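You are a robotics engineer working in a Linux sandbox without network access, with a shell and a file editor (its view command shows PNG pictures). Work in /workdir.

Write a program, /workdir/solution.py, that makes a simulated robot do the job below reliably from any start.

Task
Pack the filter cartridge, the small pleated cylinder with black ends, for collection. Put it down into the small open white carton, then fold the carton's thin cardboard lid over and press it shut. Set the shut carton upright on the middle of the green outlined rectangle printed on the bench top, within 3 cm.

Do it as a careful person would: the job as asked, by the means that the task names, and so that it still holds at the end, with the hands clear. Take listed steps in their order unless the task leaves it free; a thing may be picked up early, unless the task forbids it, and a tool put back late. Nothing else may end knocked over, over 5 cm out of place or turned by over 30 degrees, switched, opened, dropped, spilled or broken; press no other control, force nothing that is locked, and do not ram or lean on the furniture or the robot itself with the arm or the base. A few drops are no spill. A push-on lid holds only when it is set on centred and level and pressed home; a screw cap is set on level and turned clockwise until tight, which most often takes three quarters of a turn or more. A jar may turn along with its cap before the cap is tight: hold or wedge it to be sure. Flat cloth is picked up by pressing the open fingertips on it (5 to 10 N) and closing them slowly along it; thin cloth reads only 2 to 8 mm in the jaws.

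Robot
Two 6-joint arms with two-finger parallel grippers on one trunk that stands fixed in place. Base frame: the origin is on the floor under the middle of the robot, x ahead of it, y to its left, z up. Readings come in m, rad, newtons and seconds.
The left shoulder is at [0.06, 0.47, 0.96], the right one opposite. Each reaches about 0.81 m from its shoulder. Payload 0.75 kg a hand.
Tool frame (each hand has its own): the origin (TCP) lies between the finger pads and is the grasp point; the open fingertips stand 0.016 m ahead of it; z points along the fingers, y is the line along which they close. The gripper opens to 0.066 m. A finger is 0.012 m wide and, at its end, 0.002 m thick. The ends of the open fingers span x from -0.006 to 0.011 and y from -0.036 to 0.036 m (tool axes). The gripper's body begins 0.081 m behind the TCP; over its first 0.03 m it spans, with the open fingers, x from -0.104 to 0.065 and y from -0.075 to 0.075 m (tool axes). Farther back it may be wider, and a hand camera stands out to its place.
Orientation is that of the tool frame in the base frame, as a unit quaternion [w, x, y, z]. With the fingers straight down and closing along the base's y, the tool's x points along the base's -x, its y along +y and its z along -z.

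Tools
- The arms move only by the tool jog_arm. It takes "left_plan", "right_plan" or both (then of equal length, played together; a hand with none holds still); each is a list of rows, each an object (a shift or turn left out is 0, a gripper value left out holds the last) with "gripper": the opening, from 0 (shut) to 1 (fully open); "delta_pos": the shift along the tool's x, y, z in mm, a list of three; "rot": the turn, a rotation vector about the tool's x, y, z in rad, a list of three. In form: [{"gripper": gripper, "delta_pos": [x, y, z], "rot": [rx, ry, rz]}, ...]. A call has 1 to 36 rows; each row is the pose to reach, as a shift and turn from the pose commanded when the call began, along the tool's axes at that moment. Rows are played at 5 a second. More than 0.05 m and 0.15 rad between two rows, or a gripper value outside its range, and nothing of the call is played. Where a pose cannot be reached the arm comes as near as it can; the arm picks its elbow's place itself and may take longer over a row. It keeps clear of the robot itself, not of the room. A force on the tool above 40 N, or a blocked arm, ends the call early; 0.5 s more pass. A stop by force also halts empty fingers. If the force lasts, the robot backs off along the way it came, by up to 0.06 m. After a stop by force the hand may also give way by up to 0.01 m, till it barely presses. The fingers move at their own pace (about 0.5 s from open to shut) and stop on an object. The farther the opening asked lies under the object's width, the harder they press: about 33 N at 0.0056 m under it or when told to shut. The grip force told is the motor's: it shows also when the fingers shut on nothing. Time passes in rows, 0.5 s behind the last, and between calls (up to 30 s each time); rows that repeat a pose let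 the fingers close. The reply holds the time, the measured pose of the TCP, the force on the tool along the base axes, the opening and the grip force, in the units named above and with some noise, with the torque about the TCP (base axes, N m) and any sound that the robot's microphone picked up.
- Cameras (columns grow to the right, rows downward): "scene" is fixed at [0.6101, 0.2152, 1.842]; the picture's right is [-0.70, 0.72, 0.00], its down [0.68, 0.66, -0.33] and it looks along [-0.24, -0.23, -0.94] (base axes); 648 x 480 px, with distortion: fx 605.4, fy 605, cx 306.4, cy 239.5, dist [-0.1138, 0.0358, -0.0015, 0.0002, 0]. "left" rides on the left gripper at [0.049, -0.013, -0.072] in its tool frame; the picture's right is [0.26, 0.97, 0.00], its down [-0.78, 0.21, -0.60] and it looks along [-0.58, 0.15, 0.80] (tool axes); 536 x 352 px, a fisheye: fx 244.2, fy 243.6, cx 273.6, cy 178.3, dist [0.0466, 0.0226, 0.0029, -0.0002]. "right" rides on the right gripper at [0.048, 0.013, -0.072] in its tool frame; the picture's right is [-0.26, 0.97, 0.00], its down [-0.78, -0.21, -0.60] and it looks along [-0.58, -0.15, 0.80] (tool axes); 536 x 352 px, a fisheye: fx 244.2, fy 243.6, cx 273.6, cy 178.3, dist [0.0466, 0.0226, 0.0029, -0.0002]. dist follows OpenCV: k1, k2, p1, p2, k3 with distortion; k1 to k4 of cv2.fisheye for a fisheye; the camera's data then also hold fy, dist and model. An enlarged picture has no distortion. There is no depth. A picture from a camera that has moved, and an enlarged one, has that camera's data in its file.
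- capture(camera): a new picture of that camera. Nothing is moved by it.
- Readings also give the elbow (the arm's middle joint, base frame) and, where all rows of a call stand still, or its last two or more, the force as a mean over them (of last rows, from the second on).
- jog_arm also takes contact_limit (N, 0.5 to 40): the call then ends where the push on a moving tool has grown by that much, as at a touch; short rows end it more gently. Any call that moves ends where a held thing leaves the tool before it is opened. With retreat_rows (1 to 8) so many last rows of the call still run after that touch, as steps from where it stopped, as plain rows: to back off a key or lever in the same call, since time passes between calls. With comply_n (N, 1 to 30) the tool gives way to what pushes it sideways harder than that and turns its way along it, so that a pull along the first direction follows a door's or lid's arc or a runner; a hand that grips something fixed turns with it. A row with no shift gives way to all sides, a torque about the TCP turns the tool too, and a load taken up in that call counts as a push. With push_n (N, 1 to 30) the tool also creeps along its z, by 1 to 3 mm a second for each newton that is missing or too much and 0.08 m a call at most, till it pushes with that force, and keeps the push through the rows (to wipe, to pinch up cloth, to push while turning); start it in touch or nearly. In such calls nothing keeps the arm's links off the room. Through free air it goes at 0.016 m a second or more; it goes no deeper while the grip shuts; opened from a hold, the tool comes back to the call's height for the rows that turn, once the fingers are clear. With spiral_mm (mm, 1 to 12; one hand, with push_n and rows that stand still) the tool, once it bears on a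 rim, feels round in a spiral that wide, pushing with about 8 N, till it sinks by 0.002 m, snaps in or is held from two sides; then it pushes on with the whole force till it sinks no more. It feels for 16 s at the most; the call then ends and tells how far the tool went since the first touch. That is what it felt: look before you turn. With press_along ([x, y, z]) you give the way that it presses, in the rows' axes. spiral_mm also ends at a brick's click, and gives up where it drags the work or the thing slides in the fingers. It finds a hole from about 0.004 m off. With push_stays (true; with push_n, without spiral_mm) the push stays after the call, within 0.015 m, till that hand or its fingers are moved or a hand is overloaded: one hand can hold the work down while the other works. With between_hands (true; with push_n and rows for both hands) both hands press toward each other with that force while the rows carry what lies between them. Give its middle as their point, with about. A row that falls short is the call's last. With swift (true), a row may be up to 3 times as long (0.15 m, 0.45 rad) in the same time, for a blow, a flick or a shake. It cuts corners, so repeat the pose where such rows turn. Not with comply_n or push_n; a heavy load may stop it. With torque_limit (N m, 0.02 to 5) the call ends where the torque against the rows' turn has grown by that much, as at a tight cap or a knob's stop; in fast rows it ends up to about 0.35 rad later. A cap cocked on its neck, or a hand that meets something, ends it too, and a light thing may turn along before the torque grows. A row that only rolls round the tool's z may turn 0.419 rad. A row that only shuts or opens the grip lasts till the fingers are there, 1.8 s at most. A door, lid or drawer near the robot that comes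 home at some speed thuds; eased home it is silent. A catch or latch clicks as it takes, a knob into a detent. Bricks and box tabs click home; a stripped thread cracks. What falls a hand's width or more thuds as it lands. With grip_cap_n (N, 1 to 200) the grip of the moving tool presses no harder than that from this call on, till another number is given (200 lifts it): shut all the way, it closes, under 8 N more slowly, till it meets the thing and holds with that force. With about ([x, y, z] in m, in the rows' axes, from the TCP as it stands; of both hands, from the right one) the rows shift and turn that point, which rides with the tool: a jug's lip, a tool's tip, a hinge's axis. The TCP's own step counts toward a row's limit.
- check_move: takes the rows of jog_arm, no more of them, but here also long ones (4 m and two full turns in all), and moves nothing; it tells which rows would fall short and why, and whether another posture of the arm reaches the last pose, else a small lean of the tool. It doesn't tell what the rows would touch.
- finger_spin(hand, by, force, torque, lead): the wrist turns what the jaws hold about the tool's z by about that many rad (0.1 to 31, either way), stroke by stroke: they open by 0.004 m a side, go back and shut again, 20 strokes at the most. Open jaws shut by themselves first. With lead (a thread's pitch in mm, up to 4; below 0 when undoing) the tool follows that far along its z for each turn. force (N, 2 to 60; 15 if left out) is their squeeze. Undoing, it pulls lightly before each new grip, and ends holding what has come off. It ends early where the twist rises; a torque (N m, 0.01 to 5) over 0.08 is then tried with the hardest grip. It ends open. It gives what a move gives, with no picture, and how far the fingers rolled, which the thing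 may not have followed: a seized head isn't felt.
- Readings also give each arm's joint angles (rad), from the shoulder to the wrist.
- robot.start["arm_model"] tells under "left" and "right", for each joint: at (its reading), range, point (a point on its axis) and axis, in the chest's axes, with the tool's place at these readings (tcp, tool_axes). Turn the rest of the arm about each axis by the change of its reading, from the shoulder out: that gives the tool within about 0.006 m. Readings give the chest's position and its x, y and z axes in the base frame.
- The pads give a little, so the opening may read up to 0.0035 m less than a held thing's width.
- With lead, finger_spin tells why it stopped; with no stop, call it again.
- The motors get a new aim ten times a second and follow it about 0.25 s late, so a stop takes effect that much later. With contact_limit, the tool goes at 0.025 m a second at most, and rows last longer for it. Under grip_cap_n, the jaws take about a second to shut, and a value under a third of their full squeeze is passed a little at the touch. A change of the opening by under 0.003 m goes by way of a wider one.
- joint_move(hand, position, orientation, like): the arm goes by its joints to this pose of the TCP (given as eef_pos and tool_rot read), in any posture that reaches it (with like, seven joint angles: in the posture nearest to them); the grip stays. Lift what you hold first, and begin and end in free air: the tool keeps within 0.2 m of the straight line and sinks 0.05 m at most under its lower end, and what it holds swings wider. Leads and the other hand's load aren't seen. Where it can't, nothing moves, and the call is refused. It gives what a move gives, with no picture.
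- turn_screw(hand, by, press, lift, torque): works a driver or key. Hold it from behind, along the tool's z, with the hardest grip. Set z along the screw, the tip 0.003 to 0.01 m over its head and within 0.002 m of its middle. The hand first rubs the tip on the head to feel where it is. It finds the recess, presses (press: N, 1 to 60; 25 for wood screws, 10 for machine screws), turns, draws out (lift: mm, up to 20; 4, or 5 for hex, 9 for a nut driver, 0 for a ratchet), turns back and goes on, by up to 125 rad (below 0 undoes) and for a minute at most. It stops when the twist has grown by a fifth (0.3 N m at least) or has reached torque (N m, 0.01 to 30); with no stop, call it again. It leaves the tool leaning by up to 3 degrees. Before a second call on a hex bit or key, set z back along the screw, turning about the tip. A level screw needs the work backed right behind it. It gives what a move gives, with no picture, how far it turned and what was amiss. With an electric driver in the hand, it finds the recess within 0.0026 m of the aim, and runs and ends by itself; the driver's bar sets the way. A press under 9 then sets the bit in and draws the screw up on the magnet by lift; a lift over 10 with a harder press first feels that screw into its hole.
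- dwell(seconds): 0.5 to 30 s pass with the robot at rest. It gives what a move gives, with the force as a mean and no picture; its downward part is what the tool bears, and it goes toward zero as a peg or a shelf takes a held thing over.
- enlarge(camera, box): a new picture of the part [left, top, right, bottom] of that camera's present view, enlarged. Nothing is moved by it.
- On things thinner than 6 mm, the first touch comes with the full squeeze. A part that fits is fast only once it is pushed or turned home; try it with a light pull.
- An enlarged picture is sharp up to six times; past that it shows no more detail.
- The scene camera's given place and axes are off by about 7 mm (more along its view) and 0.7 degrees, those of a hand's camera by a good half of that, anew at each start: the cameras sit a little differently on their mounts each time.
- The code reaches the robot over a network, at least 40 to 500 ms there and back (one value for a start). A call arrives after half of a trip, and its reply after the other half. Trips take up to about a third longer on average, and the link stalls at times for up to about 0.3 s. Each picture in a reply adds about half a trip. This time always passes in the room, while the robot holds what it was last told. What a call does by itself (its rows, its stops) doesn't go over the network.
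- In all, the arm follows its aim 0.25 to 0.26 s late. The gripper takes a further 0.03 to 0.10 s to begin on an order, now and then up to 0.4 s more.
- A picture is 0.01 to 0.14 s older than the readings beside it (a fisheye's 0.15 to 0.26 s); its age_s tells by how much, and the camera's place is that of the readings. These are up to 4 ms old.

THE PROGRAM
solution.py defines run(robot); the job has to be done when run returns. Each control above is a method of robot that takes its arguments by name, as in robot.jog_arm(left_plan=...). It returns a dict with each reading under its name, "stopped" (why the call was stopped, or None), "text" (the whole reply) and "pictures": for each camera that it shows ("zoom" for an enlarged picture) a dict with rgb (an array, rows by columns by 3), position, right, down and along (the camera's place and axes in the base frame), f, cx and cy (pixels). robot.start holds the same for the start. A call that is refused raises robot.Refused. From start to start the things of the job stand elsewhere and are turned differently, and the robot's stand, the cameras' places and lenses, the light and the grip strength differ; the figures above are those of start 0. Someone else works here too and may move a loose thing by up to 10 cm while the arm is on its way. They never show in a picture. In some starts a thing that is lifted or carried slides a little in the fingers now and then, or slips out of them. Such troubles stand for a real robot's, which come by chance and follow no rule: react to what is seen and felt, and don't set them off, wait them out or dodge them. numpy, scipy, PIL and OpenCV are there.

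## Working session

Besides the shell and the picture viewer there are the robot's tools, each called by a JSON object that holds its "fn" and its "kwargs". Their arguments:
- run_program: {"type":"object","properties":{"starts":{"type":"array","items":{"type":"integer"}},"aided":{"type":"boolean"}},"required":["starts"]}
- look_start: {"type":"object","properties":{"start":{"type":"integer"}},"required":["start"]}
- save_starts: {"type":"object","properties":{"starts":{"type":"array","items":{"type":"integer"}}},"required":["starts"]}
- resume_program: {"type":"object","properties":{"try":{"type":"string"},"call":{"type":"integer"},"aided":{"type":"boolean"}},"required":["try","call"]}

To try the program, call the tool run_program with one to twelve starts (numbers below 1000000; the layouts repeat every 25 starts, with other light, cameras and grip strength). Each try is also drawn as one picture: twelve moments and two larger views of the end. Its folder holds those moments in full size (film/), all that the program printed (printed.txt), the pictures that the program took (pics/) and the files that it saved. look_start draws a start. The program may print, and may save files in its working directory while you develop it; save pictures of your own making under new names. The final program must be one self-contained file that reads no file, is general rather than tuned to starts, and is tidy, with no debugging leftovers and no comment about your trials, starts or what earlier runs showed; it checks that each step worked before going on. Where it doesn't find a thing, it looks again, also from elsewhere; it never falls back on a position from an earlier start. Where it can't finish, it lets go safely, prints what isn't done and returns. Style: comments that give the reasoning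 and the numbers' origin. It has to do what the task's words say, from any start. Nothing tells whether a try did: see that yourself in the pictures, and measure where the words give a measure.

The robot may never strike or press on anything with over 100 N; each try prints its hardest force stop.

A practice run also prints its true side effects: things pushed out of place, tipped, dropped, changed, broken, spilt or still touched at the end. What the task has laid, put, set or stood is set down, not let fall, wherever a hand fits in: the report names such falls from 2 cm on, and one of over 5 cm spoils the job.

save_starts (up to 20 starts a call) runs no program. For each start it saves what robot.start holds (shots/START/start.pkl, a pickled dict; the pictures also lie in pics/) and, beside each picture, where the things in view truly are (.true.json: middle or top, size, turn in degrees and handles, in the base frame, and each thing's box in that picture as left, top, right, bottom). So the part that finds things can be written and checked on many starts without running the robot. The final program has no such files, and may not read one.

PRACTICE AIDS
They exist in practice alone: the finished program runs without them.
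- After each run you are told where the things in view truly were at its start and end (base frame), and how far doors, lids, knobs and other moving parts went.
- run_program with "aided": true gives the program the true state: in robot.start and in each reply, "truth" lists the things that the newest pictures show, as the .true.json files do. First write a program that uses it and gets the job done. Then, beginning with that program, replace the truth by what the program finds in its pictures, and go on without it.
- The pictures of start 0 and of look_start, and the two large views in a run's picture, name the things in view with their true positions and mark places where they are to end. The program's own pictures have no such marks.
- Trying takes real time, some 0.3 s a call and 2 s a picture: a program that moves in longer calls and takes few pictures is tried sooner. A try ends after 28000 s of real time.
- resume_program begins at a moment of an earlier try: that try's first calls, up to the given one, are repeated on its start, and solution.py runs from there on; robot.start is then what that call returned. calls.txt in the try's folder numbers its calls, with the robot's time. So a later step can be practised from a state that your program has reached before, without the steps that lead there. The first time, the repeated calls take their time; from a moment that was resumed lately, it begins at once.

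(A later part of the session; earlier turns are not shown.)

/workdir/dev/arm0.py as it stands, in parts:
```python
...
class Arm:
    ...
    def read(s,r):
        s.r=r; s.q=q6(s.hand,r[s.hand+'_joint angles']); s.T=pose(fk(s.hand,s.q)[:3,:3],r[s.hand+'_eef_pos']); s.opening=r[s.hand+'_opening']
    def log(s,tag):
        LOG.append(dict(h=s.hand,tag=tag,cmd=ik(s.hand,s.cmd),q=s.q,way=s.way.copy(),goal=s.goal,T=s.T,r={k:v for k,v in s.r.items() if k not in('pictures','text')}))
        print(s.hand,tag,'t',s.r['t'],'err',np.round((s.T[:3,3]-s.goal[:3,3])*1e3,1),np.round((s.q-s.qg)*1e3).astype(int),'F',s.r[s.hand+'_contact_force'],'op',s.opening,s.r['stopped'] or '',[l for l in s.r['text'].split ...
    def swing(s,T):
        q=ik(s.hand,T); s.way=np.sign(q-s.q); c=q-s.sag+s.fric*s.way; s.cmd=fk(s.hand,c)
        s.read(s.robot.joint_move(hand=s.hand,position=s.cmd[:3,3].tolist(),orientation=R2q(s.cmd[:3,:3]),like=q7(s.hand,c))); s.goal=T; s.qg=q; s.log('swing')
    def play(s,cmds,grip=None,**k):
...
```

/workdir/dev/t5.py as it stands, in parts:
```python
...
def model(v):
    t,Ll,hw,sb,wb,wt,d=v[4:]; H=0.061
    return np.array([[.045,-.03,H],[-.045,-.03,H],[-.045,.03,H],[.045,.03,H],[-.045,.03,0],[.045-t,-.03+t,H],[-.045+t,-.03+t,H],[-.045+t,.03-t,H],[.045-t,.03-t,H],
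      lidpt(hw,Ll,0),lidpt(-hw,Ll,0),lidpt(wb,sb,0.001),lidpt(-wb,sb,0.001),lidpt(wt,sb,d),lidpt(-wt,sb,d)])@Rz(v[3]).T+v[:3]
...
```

{"fn": "run_program", "kwargs": {"starts": [1,2,4,6,9,14,20,24], "aided": true}}

```text
start 1: the program ran to its end; ended at 20 s after 28 calls; force stops 0; side effects: none; picture: runs/010_start1/film.png
truly, at the start (base frame, m): filter cartridge middle [0.394, 0.149, 0.955], turned 145.0 degrees; small white carton top [0.299, 0.048, 0.934], turned -74.0 degrees; small white carton lid middle [0.347, 0.062, 1.016], turned to 130.0 degrees (shut 0.0, open 150.0); small white carton middle [0.299, 0.048, 0.96], turned -74.0 degrees; green pick-up mark top [0.365, -0.165, 0.93], turned -90.0 degrees; ash grey dummy cheese middle [0.516, 0.265, 0.947], turned -90.0 degrees; round dummy cheese middle [0.556, 0.135, 0.954], turned -90.0 degrees; pass tray middle [0.546, 0.09, 0.955], turned -90.0 degrees; flat orange dummy cheese middle [0.646, 0.25, 0.944], turned -90.0 degrees; top right drawer middle [0.429, 0.005, 0.798], slid to 0.0 (shut 0.0, open 0.38); undersized dummy cheese middle [0.546, -0.11, 0.947], turned -90.0 degrees
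truly, at the end (base frame, m): filter cartridge middle [0.394, 0.149, 0.955], turned 145.0 degrees; small white carton top [0.299, 0.048, 0.934], turned -74.0 degrees; small white carton lid middle [0.347, 0.062, 1.016], turned to 130.0 degrees (shut 0.0, open 150.0); small white carton middle [0.299, 0.048, 0.96], turned -74.0 degrees; green pick-up mark top [0.365, -0.165, 0.93], turned -90.0 degrees; round dummy cheese middle [0.531, 0.54, 0.963], turned -90.0 degrees; wire rack middle [0.581, 0.47, 0.936], turned -89.0 degrees; tall white dummy cheese middle [0.506, 0.69, 0.959], turned -90.0 degrees; ash grey dummy cheese middle [0.516, 0.265, 0.947], turned -90.0 degrees; round dummy cheese middle [0.631, 0.535, 0.962], turned -60.0 degrees
truly, parts that move: small white carton lid turns from 0 (shut) to 150 (open) degrees: 130 at the start, 130 to 130 on the way, 130 at the end; top right drawer slides from 0 (shut) to 380 (open) mm: 0 at the start, 0 to 0 on the way, 0 at the end

start 2: the program ran to its end; ended at 29 s after 28 calls; force stops 0; side effects: none; picture: runs/010_start2/film.png
truly, at the start (base frame, m): filter cartridge middle [0.384, 0.24, 0.955], turned -179.0 degrees; small white carton top [0.429, -0.004, 0.934], turned -57.0 degrees; small white carton lid middle [0.471, 0.023, 1.016], turned to 130.0 degrees (shut 0.0, open 150.0); small white carton middle [0.429, -0.004, 0.96], turned -57.0 degrees; green pick-up mark top [0.465, -0.165, 0.93], turned -90.0 degrees
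truly, at the end (base frame, m): filter cartridge middle [0.384, 0.24, 0.955], turned -179.0 degrees; small white carton top [0.429, -0.004, 0.934], turned -57.0 degrees; small white carton lid middle [0.471, 0.023, 1.016], turned to 130.0 degrees (shut 0.0, open 150.0); small white carton middle [0.429, -0.004, 0.96], turned -57.0 degrees; green pick-up mark top [0.465, -0.165, 0.93], turned -90.0 degrees; round dummy cheese middle [0.685, 0.492, 0.963], turned -90.0 degrees
truly, parts that move: small white carton lid turns from 0 (shut) to 150 (open) degrees: 130 at the start, 130 to 130 on the way, 130 at the end; top right drawer slides from 0 (shut) to 380 (open) mm: 0 at the start, 0 to 0 on the way, 0 at the end; second right drawer slides from 0 (shut) to 380 (open) mm: 0 at the start, 0 to 0 on the way, 0 at the end

start 4: the program ran to its end; ended at 29 s after 28 calls; force stops 0; side effects: none; picture: runs/010_start4/film.png
truly, at the start (base frame, m): filter cartridge middle [0.402, 0.164, 0.955], turned -164.0 degrees; small white carton top [0.307, 0.028, 0.934], turned -96.0 degrees; small white carton lid middle [0.357, 0.023, 1.016], turned to 130.0 degrees (shut 0.0, open 150.0); small white carton middle [0.307, 0.028, 0.96], turned -96.0 degrees; green pick-up mark top [0.365, -0.215, 0.93], turned -90.0 degrees; ash grey dummy cheese middle [0.523, 0.215, 0.947], turned -90.0 degrees; undersized dummy cheese middle [0.553, -0.16, 0.947], turned -90.0 degrees; round dummy cheese middle [0.563, 0.085, 0.954], turned -90.0 degrees; reject tray middle [0.553, -0.2, 0.955], turned -90.0 degrees; pass tray middle [0.553, 0.04, 0.955], turned -90.0 degrees; top right drawer middle [0.429, -0.045, 0.798], slid to 0.0 (shut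 0.0, open 0.38)
truly, at the end (base frame, m): filter cartridge middle [0.402, 0.164, 0.955], turned -164.0 degrees; small white carton top [0.307, 0.028, 0.934], turned -96.0 degrees; small white carton lid middle [0.357, 0.023, 1.016], turned to 130.0 degrees (shut 0.0, open 150.0); small white carton middle [0.307, 0.028, 0.96], turned -96.0 degrees; green pick-up mark top [0.365, -0.215, 0.93], turned -90.0 degrees; round dummy cheese middle [0.538, 0.49, 0.963], turned -90.0 degrees; tall white dummy cheese middle [0.513, 0.64, 0.959], turned -90.0 degrees; wire rack middle [0.588, 0.42, 0.936], turned -89.0 degrees; round dummy cheese middle [0.638, 0.485, 0.962], turned -60.0 degrees; ash grey dummy cheese middle [0.523, 0.215, 0.947], turned -90.0 degrees; reject tray middle [0.553, -0.2, 0.955], turned -90.0 degrees
truly, parts that move: small white carton lid turns from 0 (shut) to 150 (open) degrees: 130 at the start, 130 to 130 on the way, 130 at the end; top right drawer slides from 0 (shut) to 380 (open) mm: 0 at the start, 0 to 0 on the way, 0 at the end

start 6: the program ran to its end; ended at 20 s after 25 calls; force stops 0; side effects: none; picture: runs/010_start6/film.png
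truly, at the start (base frame, m): filter cartridge middle [0.406, 0.199, 0.955], turned -124.0 degrees; small white carton top [0.354, 0.11, 0.934], turned -167.0 degrees; small white carton lid middle [0.365, 0.061, 1.016], turned to 130.0 degrees (shut 0.0, open 150.0); small white carton middle [0.354, 0.11, 0.96], turned -167.0 degrees; green pick-up mark top [0.365, -0.165, 0.93], turned -90.0 degrees; ash grey dummy cheese middle [0.57, 0.232, 0.947], turned -90.0 degrees; round dummy cheese middle [0.61, 0.102, 0.954], turned -90.0 degrees; pass tray middle [0.6, 0.057, 0.955], turned -90.0 degrees; undersized dummy cheese middle [0.6, -0.143, 0.947], turned -90.0 degrees; top right drawer middle [0.429, 0.005, 0.798], slid to 0.0 (shut 0.0, open 0.38); reject tray middle [0.6, -0.183, 0.955], turned -90.0 degrees; flat orange dummy cheese middle [0.7, 0.217, 0.944], turned -90.0 degrees
truly, at the end (base frame, m): filter cartridge middle [0.406, 0.199, 0.955], turned -124.0 degrees; small white carton top [0.354, 0.11, 0.934], turned -167.0 degrees; small white carton lid middle [0.365, 0.061, 1.016], turned to 130.0 degrees (shut 0.0, open 150.0); small white carton middle [0.354, 0.11, 0.96], turned -167.0 degrees; green pick-up mark top [0.365, -0.165, 0.93], turned -90.0 degrees; round dummy cheese middle [0.585, 0.507, 0.963], turned -90.0 degrees; tall white dummy cheese middle [0.56, 0.657, 0.959], turned -90.0 degrees; wire rack middle [0.635, 0.437, 0.936], turned -89.0 degrees; ash grey dummy cheese middle [0.57, 0.232, 0.947], turned -90.0 degrees; round dummy cheese middle [0.685, 0.502, 0.962], turned -60.0 degrees
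truly, parts that move: small white carton lid turns from 0 (shut) to 150 (open) degrees: 130 at the start, 130 to 130 on the way, 130 at the end; top right drawer slides from 0 (shut) to 380 (open) mm: 0 at the start, 0 to 0 on the way, 0 at the end; second right drawer slides from 0 (shut) to 380 (open) mm: 0 at the start, 0 to 0 on the way, 0 at the end

start 9: the program ran to its end; ended at 26 s after 28 calls; force stops 0; side effects: none; picture: runs/010_start9/film.png
truly, at the start (base frame, m): filter cartridge middle [0.397, 0.177, 0.955], turned -129.0 degrees; small white carton top [0.366, -0.058, 0.934], turned -111.0 degrees; small white carton lid middle [0.413, -0.076, 1.016], turned to 130.0 degrees (shut 0.0, open 150.0); small white carton middle [0.366, -0.058, 0.96], turned -111.0 degrees; green pick-up mark top [0.415, -0.215, 0.93], turned -90.0 degrees; round dummy cheese middle [0.578, 0.49, 0.963], turned -90.0 degrees; tall white dummy cheese middle [0.553, 0.64, 0.959], turned -90.0 degrees; undersized dummy cheese middle [0.593, -0.16, 0.947], turned -90.0 degrees; reject tray middle [0.593, -0.2, 0.955], turned -90.0 degrees; wire rack middle [0.628, 0.42, 0.936], turned -89.0 degrees; top right drawer middle [0.479, -0.045, 0.798], slid to 0.0 (shut 0.0, open 0.38); ash grey dummy cheese middle [0.563, 0.215, 0.947], turned -90.0 degrees; pass tray middle [0.593, 0.04, 0.955], turned -90.0 degrees; round dummy cheese middle [0.678, 0.485, 0.962], turned -60.0 degrees; round dummy cheese middle [0.603, 0.085, 0.954], turned -90.0 degrees
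truly, at the end (base frame, m): filter cartridge middle [0.397, 0.177, 0.955], turned -129.0 degrees; small white carton top [0.366, -0.058, 0.934], turned -111.0 degrees; small white carton lid middle [0.413, -0.076, 1.016], turned to 130.0 degrees (shut 0.0, open 150.0); small white carton middle [0.366, -0.058, 0.96], turned -111.0 degrees; green pick-up mark top [0.415, -0.215, 0.93], turned -90.0 degrees; round dummy cheese middle [0.578, 0.49, 0.963], turned -90.0 degrees; tall white dummy cheese middle [0.553, 0.64, 0.959], turned -90.0 degrees; wire rack middle [0.628, 0.42, 0.936], turned -89.0 degrees; ash grey dummy cheese middle [0.563, 0.215, 0.947], turned -90.0 degrees; round dummy cheese middle [0.678, 0.485, 0.962], turned -60.0 degrees
truly, parts that move: small white carton lid turns from 0 (shut) to 150 (open) degrees: 130 at the start, 130 to 130 on the way, 130 at the end; top right drawer slides from 0 (shut) to 380 (open) mm: 0 at the start, 0 to 0 on the way, 0 at the end; second right drawer slides from 0 (shut) to 380 (open) mm: 0 at the start, 0 to 0 on the way, 0 at the end

start 14: the program ran to its end; ended at 22 s after 28 calls; force stops 0; side effects: none; picture: runs/010_start14/film.png
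truly, at the start (base frame, m): filter cartridge middle [0.32, 0.217, 0.955], turned -31.0 degrees; small white carton top [0.355, -0.026, 0.934], turned 98.0 degrees; small white carton lid middle [0.305, -0.033, 1.016], turned to 130.0 degrees (shut 0.0, open 150.0); small white carton middle [0.355, -0.026, 0.96], turned 98.0 degrees; green pick-up mark top [0.365, -0.215, 0.93], turned -90.0 degrees; ash grey dummy cheese middle [0.57, 0.187, 0.947], turned -90.0 degrees; round dummy cheese middle [0.61, 0.056, 0.954], turned -90.0 degrees; pass tray middle [0.6, 0.011, 0.955], turned -90.0 degrees; undersized dummy cheese middle [0.6, -0.189, 0.947], turned -90.0 degrees; top right drawer middle [0.429, -0.045, 0.798], slid to 0.0 (shut 0.0, open 0.38); reject tray middle [0.6, -0.229, 0.955], turned -90.0 degrees
truly, at the end (base frame, m): filter cartridge middle [0.32, 0.217, 0.955], turned -31.0 degrees; small white carton top [0.355, -0.026, 0.934], turned 98.0 degrees; small white carton lid middle [0.305, -0.033, 1.016], turned to 130.0 degrees (shut 0.0, open 150.0); small white carton middle [0.355, -0.026, 0.96], turned 98.0 degrees; green pick-up mark top [0.365, -0.215, 0.93], turned -90.0 degrees; round dummy cheese middle [0.585, 0.462, 0.963], turned -90.0 degrees; tall white dummy cheese middle [0.56, 0.612, 0.959], turned -90.0 degrees; wire rack middle [0.635, 0.392, 0.936], turned -89.0 degrees; round dummy cheese middle [0.685, 0.457, 0.962], turned -60.0 degrees; reject tray middle [0.6, -0.229, 0.955], turned -90.0 degrees
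truly, parts that move: small white carton lid turns from 0 (shut) to 150 (open) degrees: 130 at the start, 130 to 130 on the way, 130 at the end; top right drawer slides from 0 (shut) to 380 (open) mm: 0 at the start, 0 to 0 on the way, 0 at the end; second right drawer slides from 0 (shut) to 380 (open) mm: 0 at the start, 0 to 0 on the way, 0 at the end

start 20: the program ran to its end; ended at 28 s after 28 calls; force stops 0; side effects: none; picture: runs/010_start20/film.png
truly, at the start (base frame, m): filter cartridge middle [0.398, 0.122, 0.955], turned -119.0 degrees; small white carton top [0.48, -0.01, 0.934], turned -130.0 degrees; small white carton lid middle [0.519, -0.042, 1.016], turned to 130.0 degrees (shut 0.0, open 150.0); small white carton middle [0.48, -0.01, 0.96], turned -130.0 degrees; green pick-up mark top [0.465, -0.165, 0.93], turned -90.0 degrees; pass tray middle [0.649, 0.09, 0.955], turned -90.0 degrees; round dummy cheese middle [0.659, 0.135, 0.954], turned -90.0 degrees; undersized dummy cheese middle [0.649, -0.11, 0.947], turned -90.0 degrees; reject tray middle [0.649, -0.15, 0.955], turned -90.0 degrees; ash grey dummy cheese middle [0.619, 0.265, 0.947], turned -90.0 degrees; top right drawer middle [0.529, 0.005, 0.798], slid to 0.0 (shut 0.0, open 0.38)
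truly, at the end (base frame, m): filter cartridge middle [0.398, 0.122, 0.955], turned -119.0 degrees; small white carton top [0.48, -0.01, 0.934], turned -130.0 degrees; small white carton lid middle [0.519, -0.042, 1.016], turned to 130.0 degrees (shut 0.0, open 150.0); small white carton middle [0.48, -0.01, 0.96], turned -130.0 degrees; green pick-up mark top [0.465, -0.165, 0.93], turned -90.0 degrees; round dummy cheese middle [0.634, 0.54, 0.963], turned -90.0 degrees; tall white dummy cheese middle [0.609, 0.69, 0.959], turned -90.0 degrees; ash grey dummy cheese middle [0.619, 0.265, 0.947], turned -90.0 degrees; wire rack middle [0.684, 0.47, 0.936], turned -89.0 degrees
truly, parts that move: small white carton lid turns from 0 (shut) to 150 (open) degrees: 130 at the start, 130 to 130 on the way, 130 at the end; top right drawer slides from 0 (shut) to 380 (open) mm: 0 at the start, 0 to 0 on the way, 0 at the end; second right drawer slides from 0 (shut) to 380 (open) mm: 0 at the start, 0 to 0 on the way, 0 at the end

start 24: the program ran to its end; ended at 28 s after 28 calls; force stops 0; side effects: none; picture: runs/010_start24/film.png
truly, at the start (base frame, m): filter cartridge middle [0.341, 0.195, 0.955], turned -159.0 degrees; small white carton top [0.351, -0.015, 0.934], turned -175.0 degrees; small white carton lid middle [0.355, -0.065, 1.016], turned to 130.0 degrees (shut 0.0, open 150.0); small white carton middle [0.351, -0.015, 0.96], turned -175.0 degrees; green pick-up mark top [0.415, -0.115, 0.93], turned -90.0 degrees; pass tray middle [0.597, 0.14, 0.955], turned -90.0 degrees; reject tray middle [0.597, -0.1, 0.955], turned -90.0 degrees; undersized dummy cheese middle [0.597, -0.06, 0.947], turned -90.0 degrees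; round dummy cheese middle [0.607, 0.185, 0.954], turned -90.0 degrees; top right drawer middle [0.479, 0.055, 0.798], slid to 0.0 (shut 0.0, open 0.38); ash grey dummy cheese middle [0.567, 0.315, 0.947], turned -90.0 degrees
truly, at the end (base frame, m): filter cartridge middle [0.341, 0.195, 0.955], turned -159.0 degrees; small white carton top [0.351, -0.015, 0.934], turned -175.0 degrees; small white carton lid middle [0.355, -0.065, 1.016], turned to 130.0 degrees (shut 0.0, open 150.0); small white carton middle [0.351, -0.015, 0.96], turned -175.0 degrees; green pick-up mark top [0.415, -0.115, 0.93], turned -90.0 degrees; round dummy cheese middle [0.582, 0.59, 0.963], turned -90.0 degrees; ash grey dummy cheese middle [0.567, 0.315, 0.947], turned -90.0 degrees; wire rack middle [0.632, 0.52, 0.936], turned -89.0 degrees; tall white dummy cheese middle [0.557, 0.74, 0.959], turned -90.0 degrees; round dummy cheese middle [0.682, 0.585, 0.962], turned -60.0 degrees
truly, parts that move: small white carton lid turns from 0 (shut) to 150 (open) degrees: 130 at the start, 130 to 130 on the way, 130 at the end; top right drawer slides from 0 (shut) to 380 (open) mm: 0 at the start, 0 to 0 on the way, 0 at the end; second right drawer slides from 0 (shut) to 380 (open) mm: 0 at the start, 0 to 0 on the way, 0 at the end
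```

```bash
cd /workdir/dev; cat > p1_base.py <<'E'
"""Pack the filter cartridge, shut the carton and set it on the green rectangle.

The program works in rounds.  Each round parks the hands, finds carton and
cartridge in the scene camera and does the next step that is still missing, so a
thing that was moved or has slipped is simply met again in the next round:

  1. draw the open carton, by one wall, to a spot that both arms can reach;
  2. stand the cartridge in it;
  3. clamp the carton with the right hand (its crease is stiffer than its hold
     on the bench), fold the lid over and press it shut with the left;
  4. set it down on the middle of the rectangle.

The scene camera is off by a centimetre or two and the arm readings by some
degrees, so every grasp is aimed with the hand's own camera.  Lengths are in
metres; poses are 4x4 matrices in the base frame.
"""
import cv2
import numpy as np
from scipy.spatial.transform import Rotation

# ------------------------------------------------------------------ the things
# Sizes were measured on the parts themselves.
BENCH_Z = 0.93
MARK_SIZE = (0.22, 0.17)
# Carton frame: origin under its middle, x along it, y toward the hinge.
BOX_X, BOX_Y, BOX_H = 0.045, 0.030, 0.061       # half length, half width, height
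WALL, FLOOR = 0.0022, 0.004
LID_LEN, TAB_AT, TAB_DEEP = 0.060, 0.0575, 0.0105
# Cartridge frame: origin in the middle of its body, z toward the spigot.
CART_R, CART_HALF, CAP = 0.018, 0.0225, 0.004
SPIGOT_R, SPIGOT_H = 0.007, 0.006

# ------------------------------------------------------------------- the robot
HANDS = ("left", "right")
MAX_OPENING = 0.066
TIP = 0.016                                     # fingertips ahead of the TCP
# Link vectors, from robot.start["arm_model"]; the left arm mirrors the right.
SHOULDER = {"left": np.array([0.06, 0.47, 0.96]), "right": np.array([0.06, -0.47, 0.96])}
MIRROR = {"left": np.array([-1.0, 1, 1, -1, 1, -1]), "right": np.ones(6)}
UPPER_ARM, FOREARM, WRIST_TO_TCP = np.array([0.05955, 0.0, 0.3]), 0.3, 0.1998
JOINT_LOW = np.array([-3.054, -1.815, 0.035, -3.054, -1.833, -3.054])
JOINT_HIGH = np.array([3.054, 1.222, 3.107, 3.054, 2.199, 3.054])

UP = np.array([0.0, 0.0, 1.0])
rad = np.radians


class Retry(Exception):
    """A step did not work out; the next round looks again and goes on from there."""


# -------------------------------------------------------------------- geometry
def rot_x(a):
    c, s = np.cos(a), np.sin(a)
    return np.array([[1, 0, 0], [0, c, -s], [0, s, c]])


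def rot_y(a):
    c, s = np.cos(a), np.sin(a)
    return np.array([[c, 0, s], [0, 1, 0], [-s, 0, c]])


def rot_z(a):
    c, s = np.cos(a), np.sin(a)
    return np.array([[c, -s, 0], [s, c, 0], [0, 0, 1]])


def rot_of(vector):
    return cv2.Rodrigues(np.asarray(vector, float))[0]


def vector_of(rotation):
    return Rotation.from_matrix(rotation).as_rotvec()


def pose(rotation, position):
    T = np.eye(4)
    T[:3, :3], T[:3, 3] = rotation, position
    return T


def inverse(T):
    return pose(T[:3, :3].T, -T[:3, :3].T @ T[:3, 3])


def apply(T, points):
    return np.asarray(points) @ T[:3, :3].T + T[:3, 3]


def shifted(T, shift):
    return pose(T[:3, :3], T[:3, 3] + shift)


def blend(A, B, share):
    turn = share * vector_of(A[:3, :3].T @ B[:3, :3])
    return pose(A[:3, :3] @ rot_of(turn), A[:3, 3] + share * (B[:3, 3] - A[:3, 3]))


def gap(A, B):
    """Distance and angle between two poses."""
    cosine = (np.trace(A[:3, :3].T @ B[:3, :3]) - 1) / 2
    return np.linalg.norm(A[:3, 3] - B[:3, 3]), np.arccos(np.clip(cosine, -1, 1))


def wrap(angle):
    return (angle + np.pi) % (2 * np.pi) - np.pi


def bearing(vector):
    return np.arctan2(vector[1], vector[0])


def unit(vector):
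    return vector / (np.linalg.norm(vector, axis=-1, keepdims=True) + 1e-12)


def lean(T):
    """Angle between a thing's own z and the vertical."""
    return np.arccos(np.clip(T[2, 2], -1, 1))


def carton_at(xy, yaw):
    return pose(rot_z(yaw), [xy[0], xy[1], BENCH_Z])


def standing_at(xy, floor=BENCH_Z):
    return pose(np.eye(3), [xy[0], xy[1], floor + CART_HALF])


def lying_at(xy, spigot_bearing, floor=BENCH_Z):
    return pose(rot_z(spigot_bearing) @ rot_y(np.pi / 2), [xy[0], xy[1], floor + CART_R])


def tool_axes(heading, tilt):
    """Fingers down, then tilted to point toward heading; the camera trails behind."""
    return rot_z(heading) @ rot_y(np.pi - tilt)


def tips_at(axes, point):
    """The tool pose that has the middle of the fingertips at this point."""
    return pose(axes, np.asarray(point) - TIP * axes[:, 2])


# ---------------------------------------------------------------------- shapes
def lid_frame(angle):
    """Lid in the carton frame: origin on the hinge, -y to the free edge, z outward."""
    return pose(rot_x(-angle), [0, BOX_Y + 0.0005, BOX_H + 0.001])


def carton_boxes(lid):
    """Floor, walls, lid and tab as (pose in the carton frame, half sizes)."""
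    level, w, h = np.eye(3), WALL / 2, BOX_H / 2
    boxes = [(pose(level, [0, 0, FLOOR / 2]), (BOX_X, BOX_Y, FLOOR / 2))]
    for side in (-1, 1):
        boxes.append((pose(level, [side * (BOX_X - w), 0, h]), (w, BOX_Y, h)))
        boxes.append((pose(level, [0, side * (BOX_Y - w), h]), (BOX_X, w, h)))
    if lid is not None:
        hinge = lid_frame(lid)
        boxes.append((hinge @ pose(level, [0, -LID_LEN / 2, 0]), (BOX_X, LID_LEN / 2, 0.001)))
        boxes.append((hinge @ pose(level, [0, -TAB_AT, -TAB_DEEP / 2]), (0.036, 0.0007, TAB_DEEP / 2)))
    return boxes


def finger_corners(side, opening):
    """Corners of one finger in the tool frame: a wedge, 12 x 2 mm at its end, that
    grows to 50 x 21 mm over 55 mm and meets the gripper's body 81 mm behind the TCP."""
    sections = ((TIP, -0.004, 0.009, 0.002), (-0.039, -0.024, 0.028, 0.021),
                (-0.056, -0.029, 0.031, 0.021), (-0.081, -0.02, 0.022, 0.021))
    return np.array([[[x, side * (opening / 2 + y), z] for x in (x0, x1) for y in (0, thick)]
                     for z, x0, x1, thick in sections])


def box_corners(low, high):
    return np.array([[x, y, z] for x in (low[0], high[0]) for y in (low[1], high[1])
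                     for z in (low[2], high[2])])


# The rest of the hand, as boxes in the tool frame: finger rail, wrist, the bracket
# that stands out along -x and the hand camera on its stalk along +x.
HAND_BOXES = (((-0.025, -0.075, -0.111), (0.025, 0.075, -0.081)),
              ((-0.035, -0.035, -0.22), (0.035, 0.035, -0.111)),
              ((-0.104, -0.028, -0.14), (-0.035, 0.028, -0.085)),
              ((0.03, -0.026, -0.1), (0.067, 0.026, -0.068)))


# ------------------------------------------------------------------ kinematics
def forward(hand, q):
    waist = rot_z(q[0])
    forearm = waist @ rot_y(q[1] + q[2])
    axes = forearm @ rot_z(q[3]) @ rot_y(q[4]) @ rot_z(q[5])
    return pose(axes, SHOULDER[hand] + waist @ rot_y(q[1]) @ UPPER_ARM
                + FOREARM * forearm[:, 2] + WRIST_TO_TCP * axes[:, 2])


def wrist_of(hand, T):
    return T[:3, 3] - WRIST_TO_TCP * T[:3, 2] - SHOULDER[hand]


def joints_for(hand, T):
    """Joint angles with the elbow up and the wrist bent forward, or None out of reach."""
    wrist, upper = wrist_of(hand, T), np.linalg.norm(UPPER_ARM)
    span = np.linalg.norm(wrist)
    if not 0.1 < span < upper + FOREARM - 1e-4:
        return None
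    waist, crook = bearing(wrist), np.arctan2(UPPER_ARM[0], UPPER_ARM[2])
    rise = np.arctan2(np.hypot(wrist[0], wrist[1]), wrist[2]) \
        - np.arccos((upper ** 2 + span ** 2 - FOREARM ** 2) / (2 * upper * span))
    bend = np.arccos((span ** 2 - upper ** 2 - FOREARM ** 2) / (2 * upper * FOREARM))
    rest = (rot_z(waist) @ rot_y(rise + bend)).T @ T[:3, :3]
    return np.array([waist, rise - crook, bend + crook, np.arctan2(rest[1, 2], rest[0, 2]),
                     np.arccos(np.clip(rest[2, 2], -1, 1)), np.arctan2(rest[2, 1], -rest[2, 0])])


E
cat > p2_vision.py <<'E'
# -------------------------------------------------------------------- pictures
class Picture:
    """A picture with its camera model.  shift corrects the camera's given place."""

    def __init__(self, data, shift=0.0):
        self.rgb = data["rgb"].astype(np.float32)
        self.grey = self.rgb.mean(axis=2)
        self.focal = np.array([data["f"], data.get("fy", data["f"])])
        self.centre = np.array([data["cx"], data["cy"]])
        self.model, self.dist = data.get("model"), data.get("dist")
        u, _, v = np.linalg.svd(np.array([data["right"], data["down"], data["along"]]).T)
        self.axes, self.eye = u @ v, np.asarray(data["position"]) + shift
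        self.size = np.array(self.grey.shape[::-1])
        self.blocked = np.zeros(self.grey.shape, np.uint8)
        self.edges = edge_map(self.rgb)

    def project(self, points):
        p = (np.asarray(points, float) - self.eye) @ self.axes
        if self.model == "fisheye":
            off_axis = np.hypot(p[..., 0], p[..., 1]) + 1e-12
            angle = np.arctan2(off_axis, p[..., 2])
            bent = angle * np.polyval([*self.dist[::-1], 1], angle ** 2)
            flat = p[..., :2] * (bent / off_axis)[..., None]
        else:
            flat = p[..., :2] / np.maximum(p[..., 2:], 1e-3)
            if self.model == "radial":
                k1, k2, p1, p2, k3 = self.dist
                x, y = flat[..., 0], flat[..., 1]
                r2 = x * x + y * y
                gain = np.polyval([k3, k2, k1, 1], np.minimum(r2, 1.0))
                flat = np.stack([x * gain + 2 * p1 * x * y + p2 * (r2 + 2 * x * x),
                                 y * gain + 2 * p2 * x * y + p1 * (r2 + 2 * y * y)], -1)
        return flat * self.focal + self.centre

    def sample(self, image, pixels):
        """Bilinear look-up of an (n, m, 2) array of pixels; zero outside the picture."""
        return cv2.remap(image, np.clip(pixels, -9, 9999).astype(np.float32), None, cv2.INTER_LINEAR)

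    def shows(self, pixels):
        """Which pixels lie in the picture and are not behind a hand."""
        inside = np.all((pixels > 1) & (pixels < self.size - 2), axis=-1)
        column, row = np.moveaxis(np.clip(pixels, 0, self.size - 1).astype(int), -1, 0)
        return inside & (self.blocked[row, column] == 0)

    def block(self, corners, margin):
        """Leave out what a convex body hides, with a margin in pixels."""
        corners = corners[(corners - self.eye) @ self.axes[:, 2] > 0.005]
        if len(corners) >= 3:
            hull = cv2.convexHull(np.clip(self.project(corners), -9000, 9000).astype(np.int32))
            cv2.fillConvexPoly(self.blocked, hull, 1)
            cv2.polylines(self.blocked, [hull], True, 1, 2 * int(margin) + 1)
            self.edges[self.blocked > 0] = 0

    def pixel_size(self, point):
        return np.linalg.norm(np.asarray(point) - self.eye) / self.focal[0]


def edge_map(rgb):
    """Edges as doubled-angle vectors of length 0 to 1.

    White card on a white bench differs by a few grey levels only, so each edge is
    scaled by its own surroundings: a faint sharp edge counts about as much as a
    bold one, a soft shadow does not."""
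    smooth = cv2.GaussianBlur(rgb, (0, 0), 0.9)
    gx = cv2.Sobel(smooth, cv2.CV_32F, 1, 0, scale=0.125)
    gy = cv2.Sobel(smooth, cv2.CV_32F, 0, 1, scale=0.125)
    xx, yy, xy = (gx * gx).mean(2), (gy * gy).mean(2), (gx * gy).mean(2)
    strength = np.sqrt(xx + yy)
    around = cv2.GaussianBlur(strength, (0, 0), 3.0)
    peak = cv2.dilate(strength, np.ones((5, 5), np.uint8))
    grain = 1.5 * np.percentile(strength, 40) + 0.2
    weight = np.maximum(strength - 0.6 * around, 0) / (np.maximum(peak - 0.6 * around, 0) + grain)
    return np.dstack([xx - yy, 2 * xy]) * (weight / (xx + yy + 1e-6))[..., None]


# ------------------------------------------------- outlines and how they are fitted
def along_lines(lines, spacing):
    points, tangents = [], []
    for a, b in np.asarray(lines, float):
        count = max(2, int(np.linalg.norm(b - a) / spacing))
        points.append(a + np.outer((np.arange(count) + 0.5) / count, b - a))
        tangents.append(np.tile(unit(b - a), (count, 1)))
    return np.vstack(points), np.vstack(tangents)


def rectangle(x, y, z):
    corners = [(x, y, z), (-x, y, z), (-x, -y, z), (x, -y, z)]
    return [(corners[i - 1], corners[i]) for i in range(4)]


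def hidden_by(boxes, points, eye):
    """Which points lie behind one of the boxes, seen from the eye."""
    hidden = np.zeros(len(points), bool)
    for frame, half in boxes:
        back = inverse(frame)
        start = apply(back, points)
        way = apply(back, eye) - start + 1e-12
        half = np.array(half) - 0.0002
        t0, t1 = (-half - start) / way, (half - start) / way
        hidden |= np.maximum(np.minimum(t0, t1).max(1), 0) < np.minimum(np.maximum(t0, t1).min(1), 1)
    return hidden


def carton_outline(lid):
    """The carton's edges as a function of the eye's place in its frame; lid None: body only."""
    lines = rectangle(BOX_X, BOX_Y, BOX_H) + rectangle(BOX_X - WALL, BOX_Y - WALL, BOX_H)
    lines += rectangle(BOX_X, BOX_Y, 0)
    lines += [(corner, (*corner[:2], BOX_H)) for corner, _ in rectangle(BOX_X, BOX_Y, 0)]
    if lid is not None:
        card = [(-BOX_X, 0, 0), (-BOX_X, -LID_LEN, 0), (BOX_X, -LID_LEN, 0), (BOX_X, 0, 0)]
        tab = [(-0.04, -TAB_AT, -0.001), (-0.033, -TAB_AT, -TAB_DEEP),
               (0.033, -TAB_AT, -TAB_DEEP), (0.04, -TAB_AT, -0.001)]
        for chain in (np.add(card, 0.001 * UP), np.add(card, -0.001 * UP), tab):
            chain = apply(lid_frame(lid), chain)
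            lines += list(zip(chain[:-1], chain[1:]))
    points, tangents = along_lines(lines, 0.003)
    boxes = carton_boxes(lid)

    def outline(eye):
        seen = ~hidden_by(boxes, points, eye)
        return points[seen], tangents[seen]
    return outline


def cartridge_outline(eye):
    """The rims of both black caps and of the spigot that face the eye."""
    angles = np.linspace(0, 2 * np.pi, 40, endpoint=False)
    outward = np.c_[np.cos(angles), np.sin(angles), 0 * angles]
    around = np.cross(UP, outward)
    points, tangents = [], []
    for radius, z, faces in ((CART_R, CART_HALF, 1), (CART_R, CART_HALF - CAP, 0),
                             (CART_R, CAP - CART_HALF, 0), (CART_R, -CART_HALF, -1),
                             (SPIGOT_R, CART_HALF + SPIGOT_H, 1)):
        ring = radius * outward + z * UP
        seen = (np.sum((eye - ring) * outward, axis=1) > 0) | (faces * (eye[2] - z) > 0)
        if radius < CART_R:
            seen &= (np.arange(len(angles)) % 2 == 0) & (eye[2] > -0.3 * np.hypot(*eye[:2]))
        points.append(ring[seen])
        tangents.append(around[seen])
    spread = np.arccos(min(1.0, CART_R / np.hypot(*eye[:2])))
    if spread > 0.3:                              # the two flanks, where they show
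        sides = [CART_R * rot_z(bearing(eye) + s * spread)[:, 0] for s in (-1, 1)]
        flanks = along_lines([(s - CART_HALF * UP, s + CART_HALF * UP) for s in sides], 0.005)
        points.append(flanks[0])
        tangents.append(flanks[1])
    return np.vstack(points), np.vstack(tangents)


def mark_outline(eye):
    """Outer and inner border of the printed line, which is 5 mm wide."""
    x, y = np.array(MARK_SIZE) / 2
    return along_lines(rectangle(x, y, 0) + rectangle(x - 0.005, y - 0.005, 0), 0.006)


def place_outline(picture, outline, T):
    """An outline's points in the base frame, their pixels, normals and weights."""
    points, tangents = outline(apply(inverse(T), picture.eye))
    points, tangents = apply(T, points), tangents @ T[:3, :3].T
    pixels = picture.project(points)
    along = unit(picture.project(points + 1e-4 * tangents) - pixels)
    # An edge seen end-on is short in the picture and counts for less.
    weights = np.linalg.norm(np.cross(unit(points - picture.eye), tangents), axis=1)
    return points, pixels, along[:, ::-1] * [1, -1], weights


def response(picture, edges, pixels, normals):
    """How strongly an edge with these (n) normals shows at these (n, m) pixels."""
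    found = picture.sample(edges, pixels)
    x, y = normals[:, :1], normals[:, 1:]
    return found[..., 0] * (x * x - y * y) + found[..., 1] * 2 * x * y


def match(picture, outline, T):
    """The share of the outline that lies on edges, 0 to 1."""
    _, pixels, normals, weights = place_outline(picture, outline, T)
    if not len(pixels):
        return 0.0
    taps = pixels[:, None] + normals[:, None] * np.array([-0.8, 0, 0.8])[:, None]
    found = response(picture, picture.edges, taps, normals).max(1)
    shown = weights * picture.shows(pixels)
    # Too little in view is no match: at least half of the outline is counted.
    return float(found @ shown / max(shown.sum(), 0.5 * weights.sum()))


def refine(picture, outline, T, shift_sd, turn_sd, reach=0.003):
    """Pull an outline onto the edges within reach, ever more narrowly.

    shift_sd and turn_sd tell how far the pose may stray, along the base axes."""
    start = T
    prior = 1 / np.concatenate([np.broadcast_to(shift_sd, 3), np.broadcast_to(turn_sd, 3)]) ** 2
    taps = np.linspace(-2.5, 2.5, 21)
    for width in np.geomspace(max(1.5, reach / picture.pixel_size(T[:3, 3])), 1.0, 9):
        points, pixels, normals, weights = place_outline(picture, outline, T)
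        if len(points) < 6:
            break
        across = pixels[:, None] + normals[:, None] * (width * taps)[:, None]
        pull = np.maximum(response(picture, picture.edges, across, normals), 0) ** 2 * np.exp(-taps ** 2 / 2)
        offset = width * (pull @ taps) / (pull.sum(1) + 1e-6)
        weights = weights * np.sqrt(pull.max(1)) * picture.shows(pixels) / (4 * width ** 2)
        slope = np.stack([np.sum((picture.project(points + 1e-5 * axis) - pixels) * normals, 1)
                          for axis in np.eye(3)], 1) / 1e-5
        jacobian = np.c_[slope, np.cross(points - T[:3, 3], slope)]
        strayed = np.r_[T[:3, 3] - start[:3, 3], vector_of(T[:3, :3] @ start[:3, :3].T)]
        step = np.linalg.solve(jacobian.T * weights @ jacobian + np.diag(prior),
                               1.3 * jacobian.T @ (weights * offset) - prior * strayed)
        T = pose(rot_of(step[3:]) @ T[:3, :3], T[:3, 3] + step[:3])
    return T


def search(picture, outline, T, span, turns, count=8, step=0.003):
    """The best few distinct poses on a grid of shifts (+-span) and turns around T."""
    axes = [np.arange(-int(s / step), int(s / step) + 1) * step for s in span]
    shifts = np.stack(np.meshgrid(*axes), -1).reshape(-1, 3)
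    edges = cv2.GaussianBlur(picture.edges, (0, 0), max(0.7, 0.45 * step / picture.pixel_size(T[:3, 3])))
    scores, turned = [], [pose(rot_of(turn) @ T[:3, :3], T[:3, 3]) for turn in turns]
    for U in turned:
        points, _, normals, weights = place_outline(picture, outline, U)
        every = slice(0, None, 1 + len(points) // 130)
        pixels = picture.project(points[every, None] + shifts)
        scores.append(weights[every] @ response(picture, edges, pixels, normals[every])
                      / (weights[every].sum() + 1e-6))
    scores, found = np.array(scores), []
    for _ in range(count):
        turn, shift = np.unravel_index(scores.argmax(), scores.shape)
        found.append(shifted(turned[turn], shifts[shift]))
        scores[:, np.linalg.norm(shifts - shifts[shift], axis=1) < 1.6 * step] = -1
    return found


def best_fit(picture, outline, guesses, shift_sd, turn_sd):
    """Refine each guess; the best as (match, pose)."""
    fits = [refine(picture, outline, T, shift_sd, turn_sd) for T in guesses]
    return max(((match(picture, outline, T), T) for T in fits), key=lambda fit: fit[0])


E
cat > v1.py <<'E'
import pickle,glob,sys,time
for f in ('p1_base','p2_vision'): exec(open(f+'.py').read())
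np.set_printoptions(linewidth=200,suppress=True,precision=1)
def q2R(q): return Rotation.from_quat([q[1],q[2],q[3],q[0]]).as_matrix()
def draw(pic,items,label='',W=400,H=300):
    im=pic.rgb.astype(np.uint8).copy(); im[pic.blocked>0]=im[pic.blocked>0]//2+np.array([0,0,90],np.uint8)
    k=min(W/im.shape[1],H/im.shape[0]); im=cv2.resize(im,None,fx=k,fy=k,interpolation=cv2.INTER_AREA)
    for o,T in items:
        for u,v in (place_outline(pic,o,T)[1]+.5)*k-.5:
            if 0<=u<im.shape[1]-1 and 0<=v<im.shape[0]-1: im[int(round(v)),int(round(u))]=(255,0,0)
    o=np.zeros((H,W,3),np.uint8); o[:im.shape[0],:im.shape[1]]=im[:H,:W]; cv2.putText(o,label,(4,14),0,0.45,(255,0,255),1,16); return o
def save(ims,cols=4,name='a'):
    ims=list(ims)
    while len(ims)%cols: ims.append(ims[0]*0)
    cv2.imwrite(f'../pics/{name}.png',np.vstack([np.hstack(ims[i:i+cols]) for i in range(0,len(ims),cols)])[...,::-1])
def truth(r):
    tr={t['name']+('_top' if 'top' in t else ''):t for t in r.get('truth',[])}; return tr
E
cat > v2.py <<'E'
exec(open('v1.py').read())
ims=[]
for run in sorted(glob.glob('../runs/010_*')):
    L,P=pickle.load(open(run+'/log.pkl','rb')); tr=truth(P[0][2]); t=tr['small white carton']; C=carton_at(t['centre'],rad(t['yaw'])); o=carton_outline(rad(130))
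    for tag,cam,r in P:
        if cam=='scene' or not tag.startswith('carton'): continue
        pic=Picture(list(r['pictures'].values())[0]); Tt=pose(q2R(r[cam+'_tool_rot']),r[cam+'_eef_pos'])
        if tag=='cartonz':
            for s in (-1,1): pic.block(apply(Tt,finger_corners(s,0.066)[:2].reshape(-1,3)),12)
        t0=time.time()
        g=search(pic,o,C,(0.021,0.021,0.012),[a*UP for a in rad([-5,0,5])])
        sc,T=best_fit(pic,o,g,0.02,rad(5))
        E=C[:3,:3]@T[:3,:3].T; Ttrue=C@inverse(T)@Tt
        if tag=='cartonz':
            print(run[-7:],cam,'%.2f %.2f'%(s0,sc),'tcp true-read',(Ttrue[:3,3]-Tt[:3,3])*1e3,'rot(tool)',np.degrees(Tt[:3,:3].T@vector_of(E)),'| raw',d0,e0,'%.1fs'%(time.time()-t0))
            ims.append(draw(pic,[(o,T)],run[-7:]+cam+' %.2f'%sc,300,260))
        else: s0=sc; d0=(Ttrue[:3,3]-Tt[:3,3])*1e3; e0=np.degrees(Tt[:3,:3].T@vector_of(E))
save(ims[::2],6)
E
python v2.py
```

```text
Traceback (most recent call last):
  File "/workdir/dev/v2.py", line 7, in <module>
    pic=Picture(list(r['pictures'].values())[0]); Tt=pose(q2R(r[cam+'_tool_rot']),r[cam+'_eef_pos'])
                                                              ~^^^^^^^^^^^^^^^^^
KeyError: 'left_tool_rot'
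```

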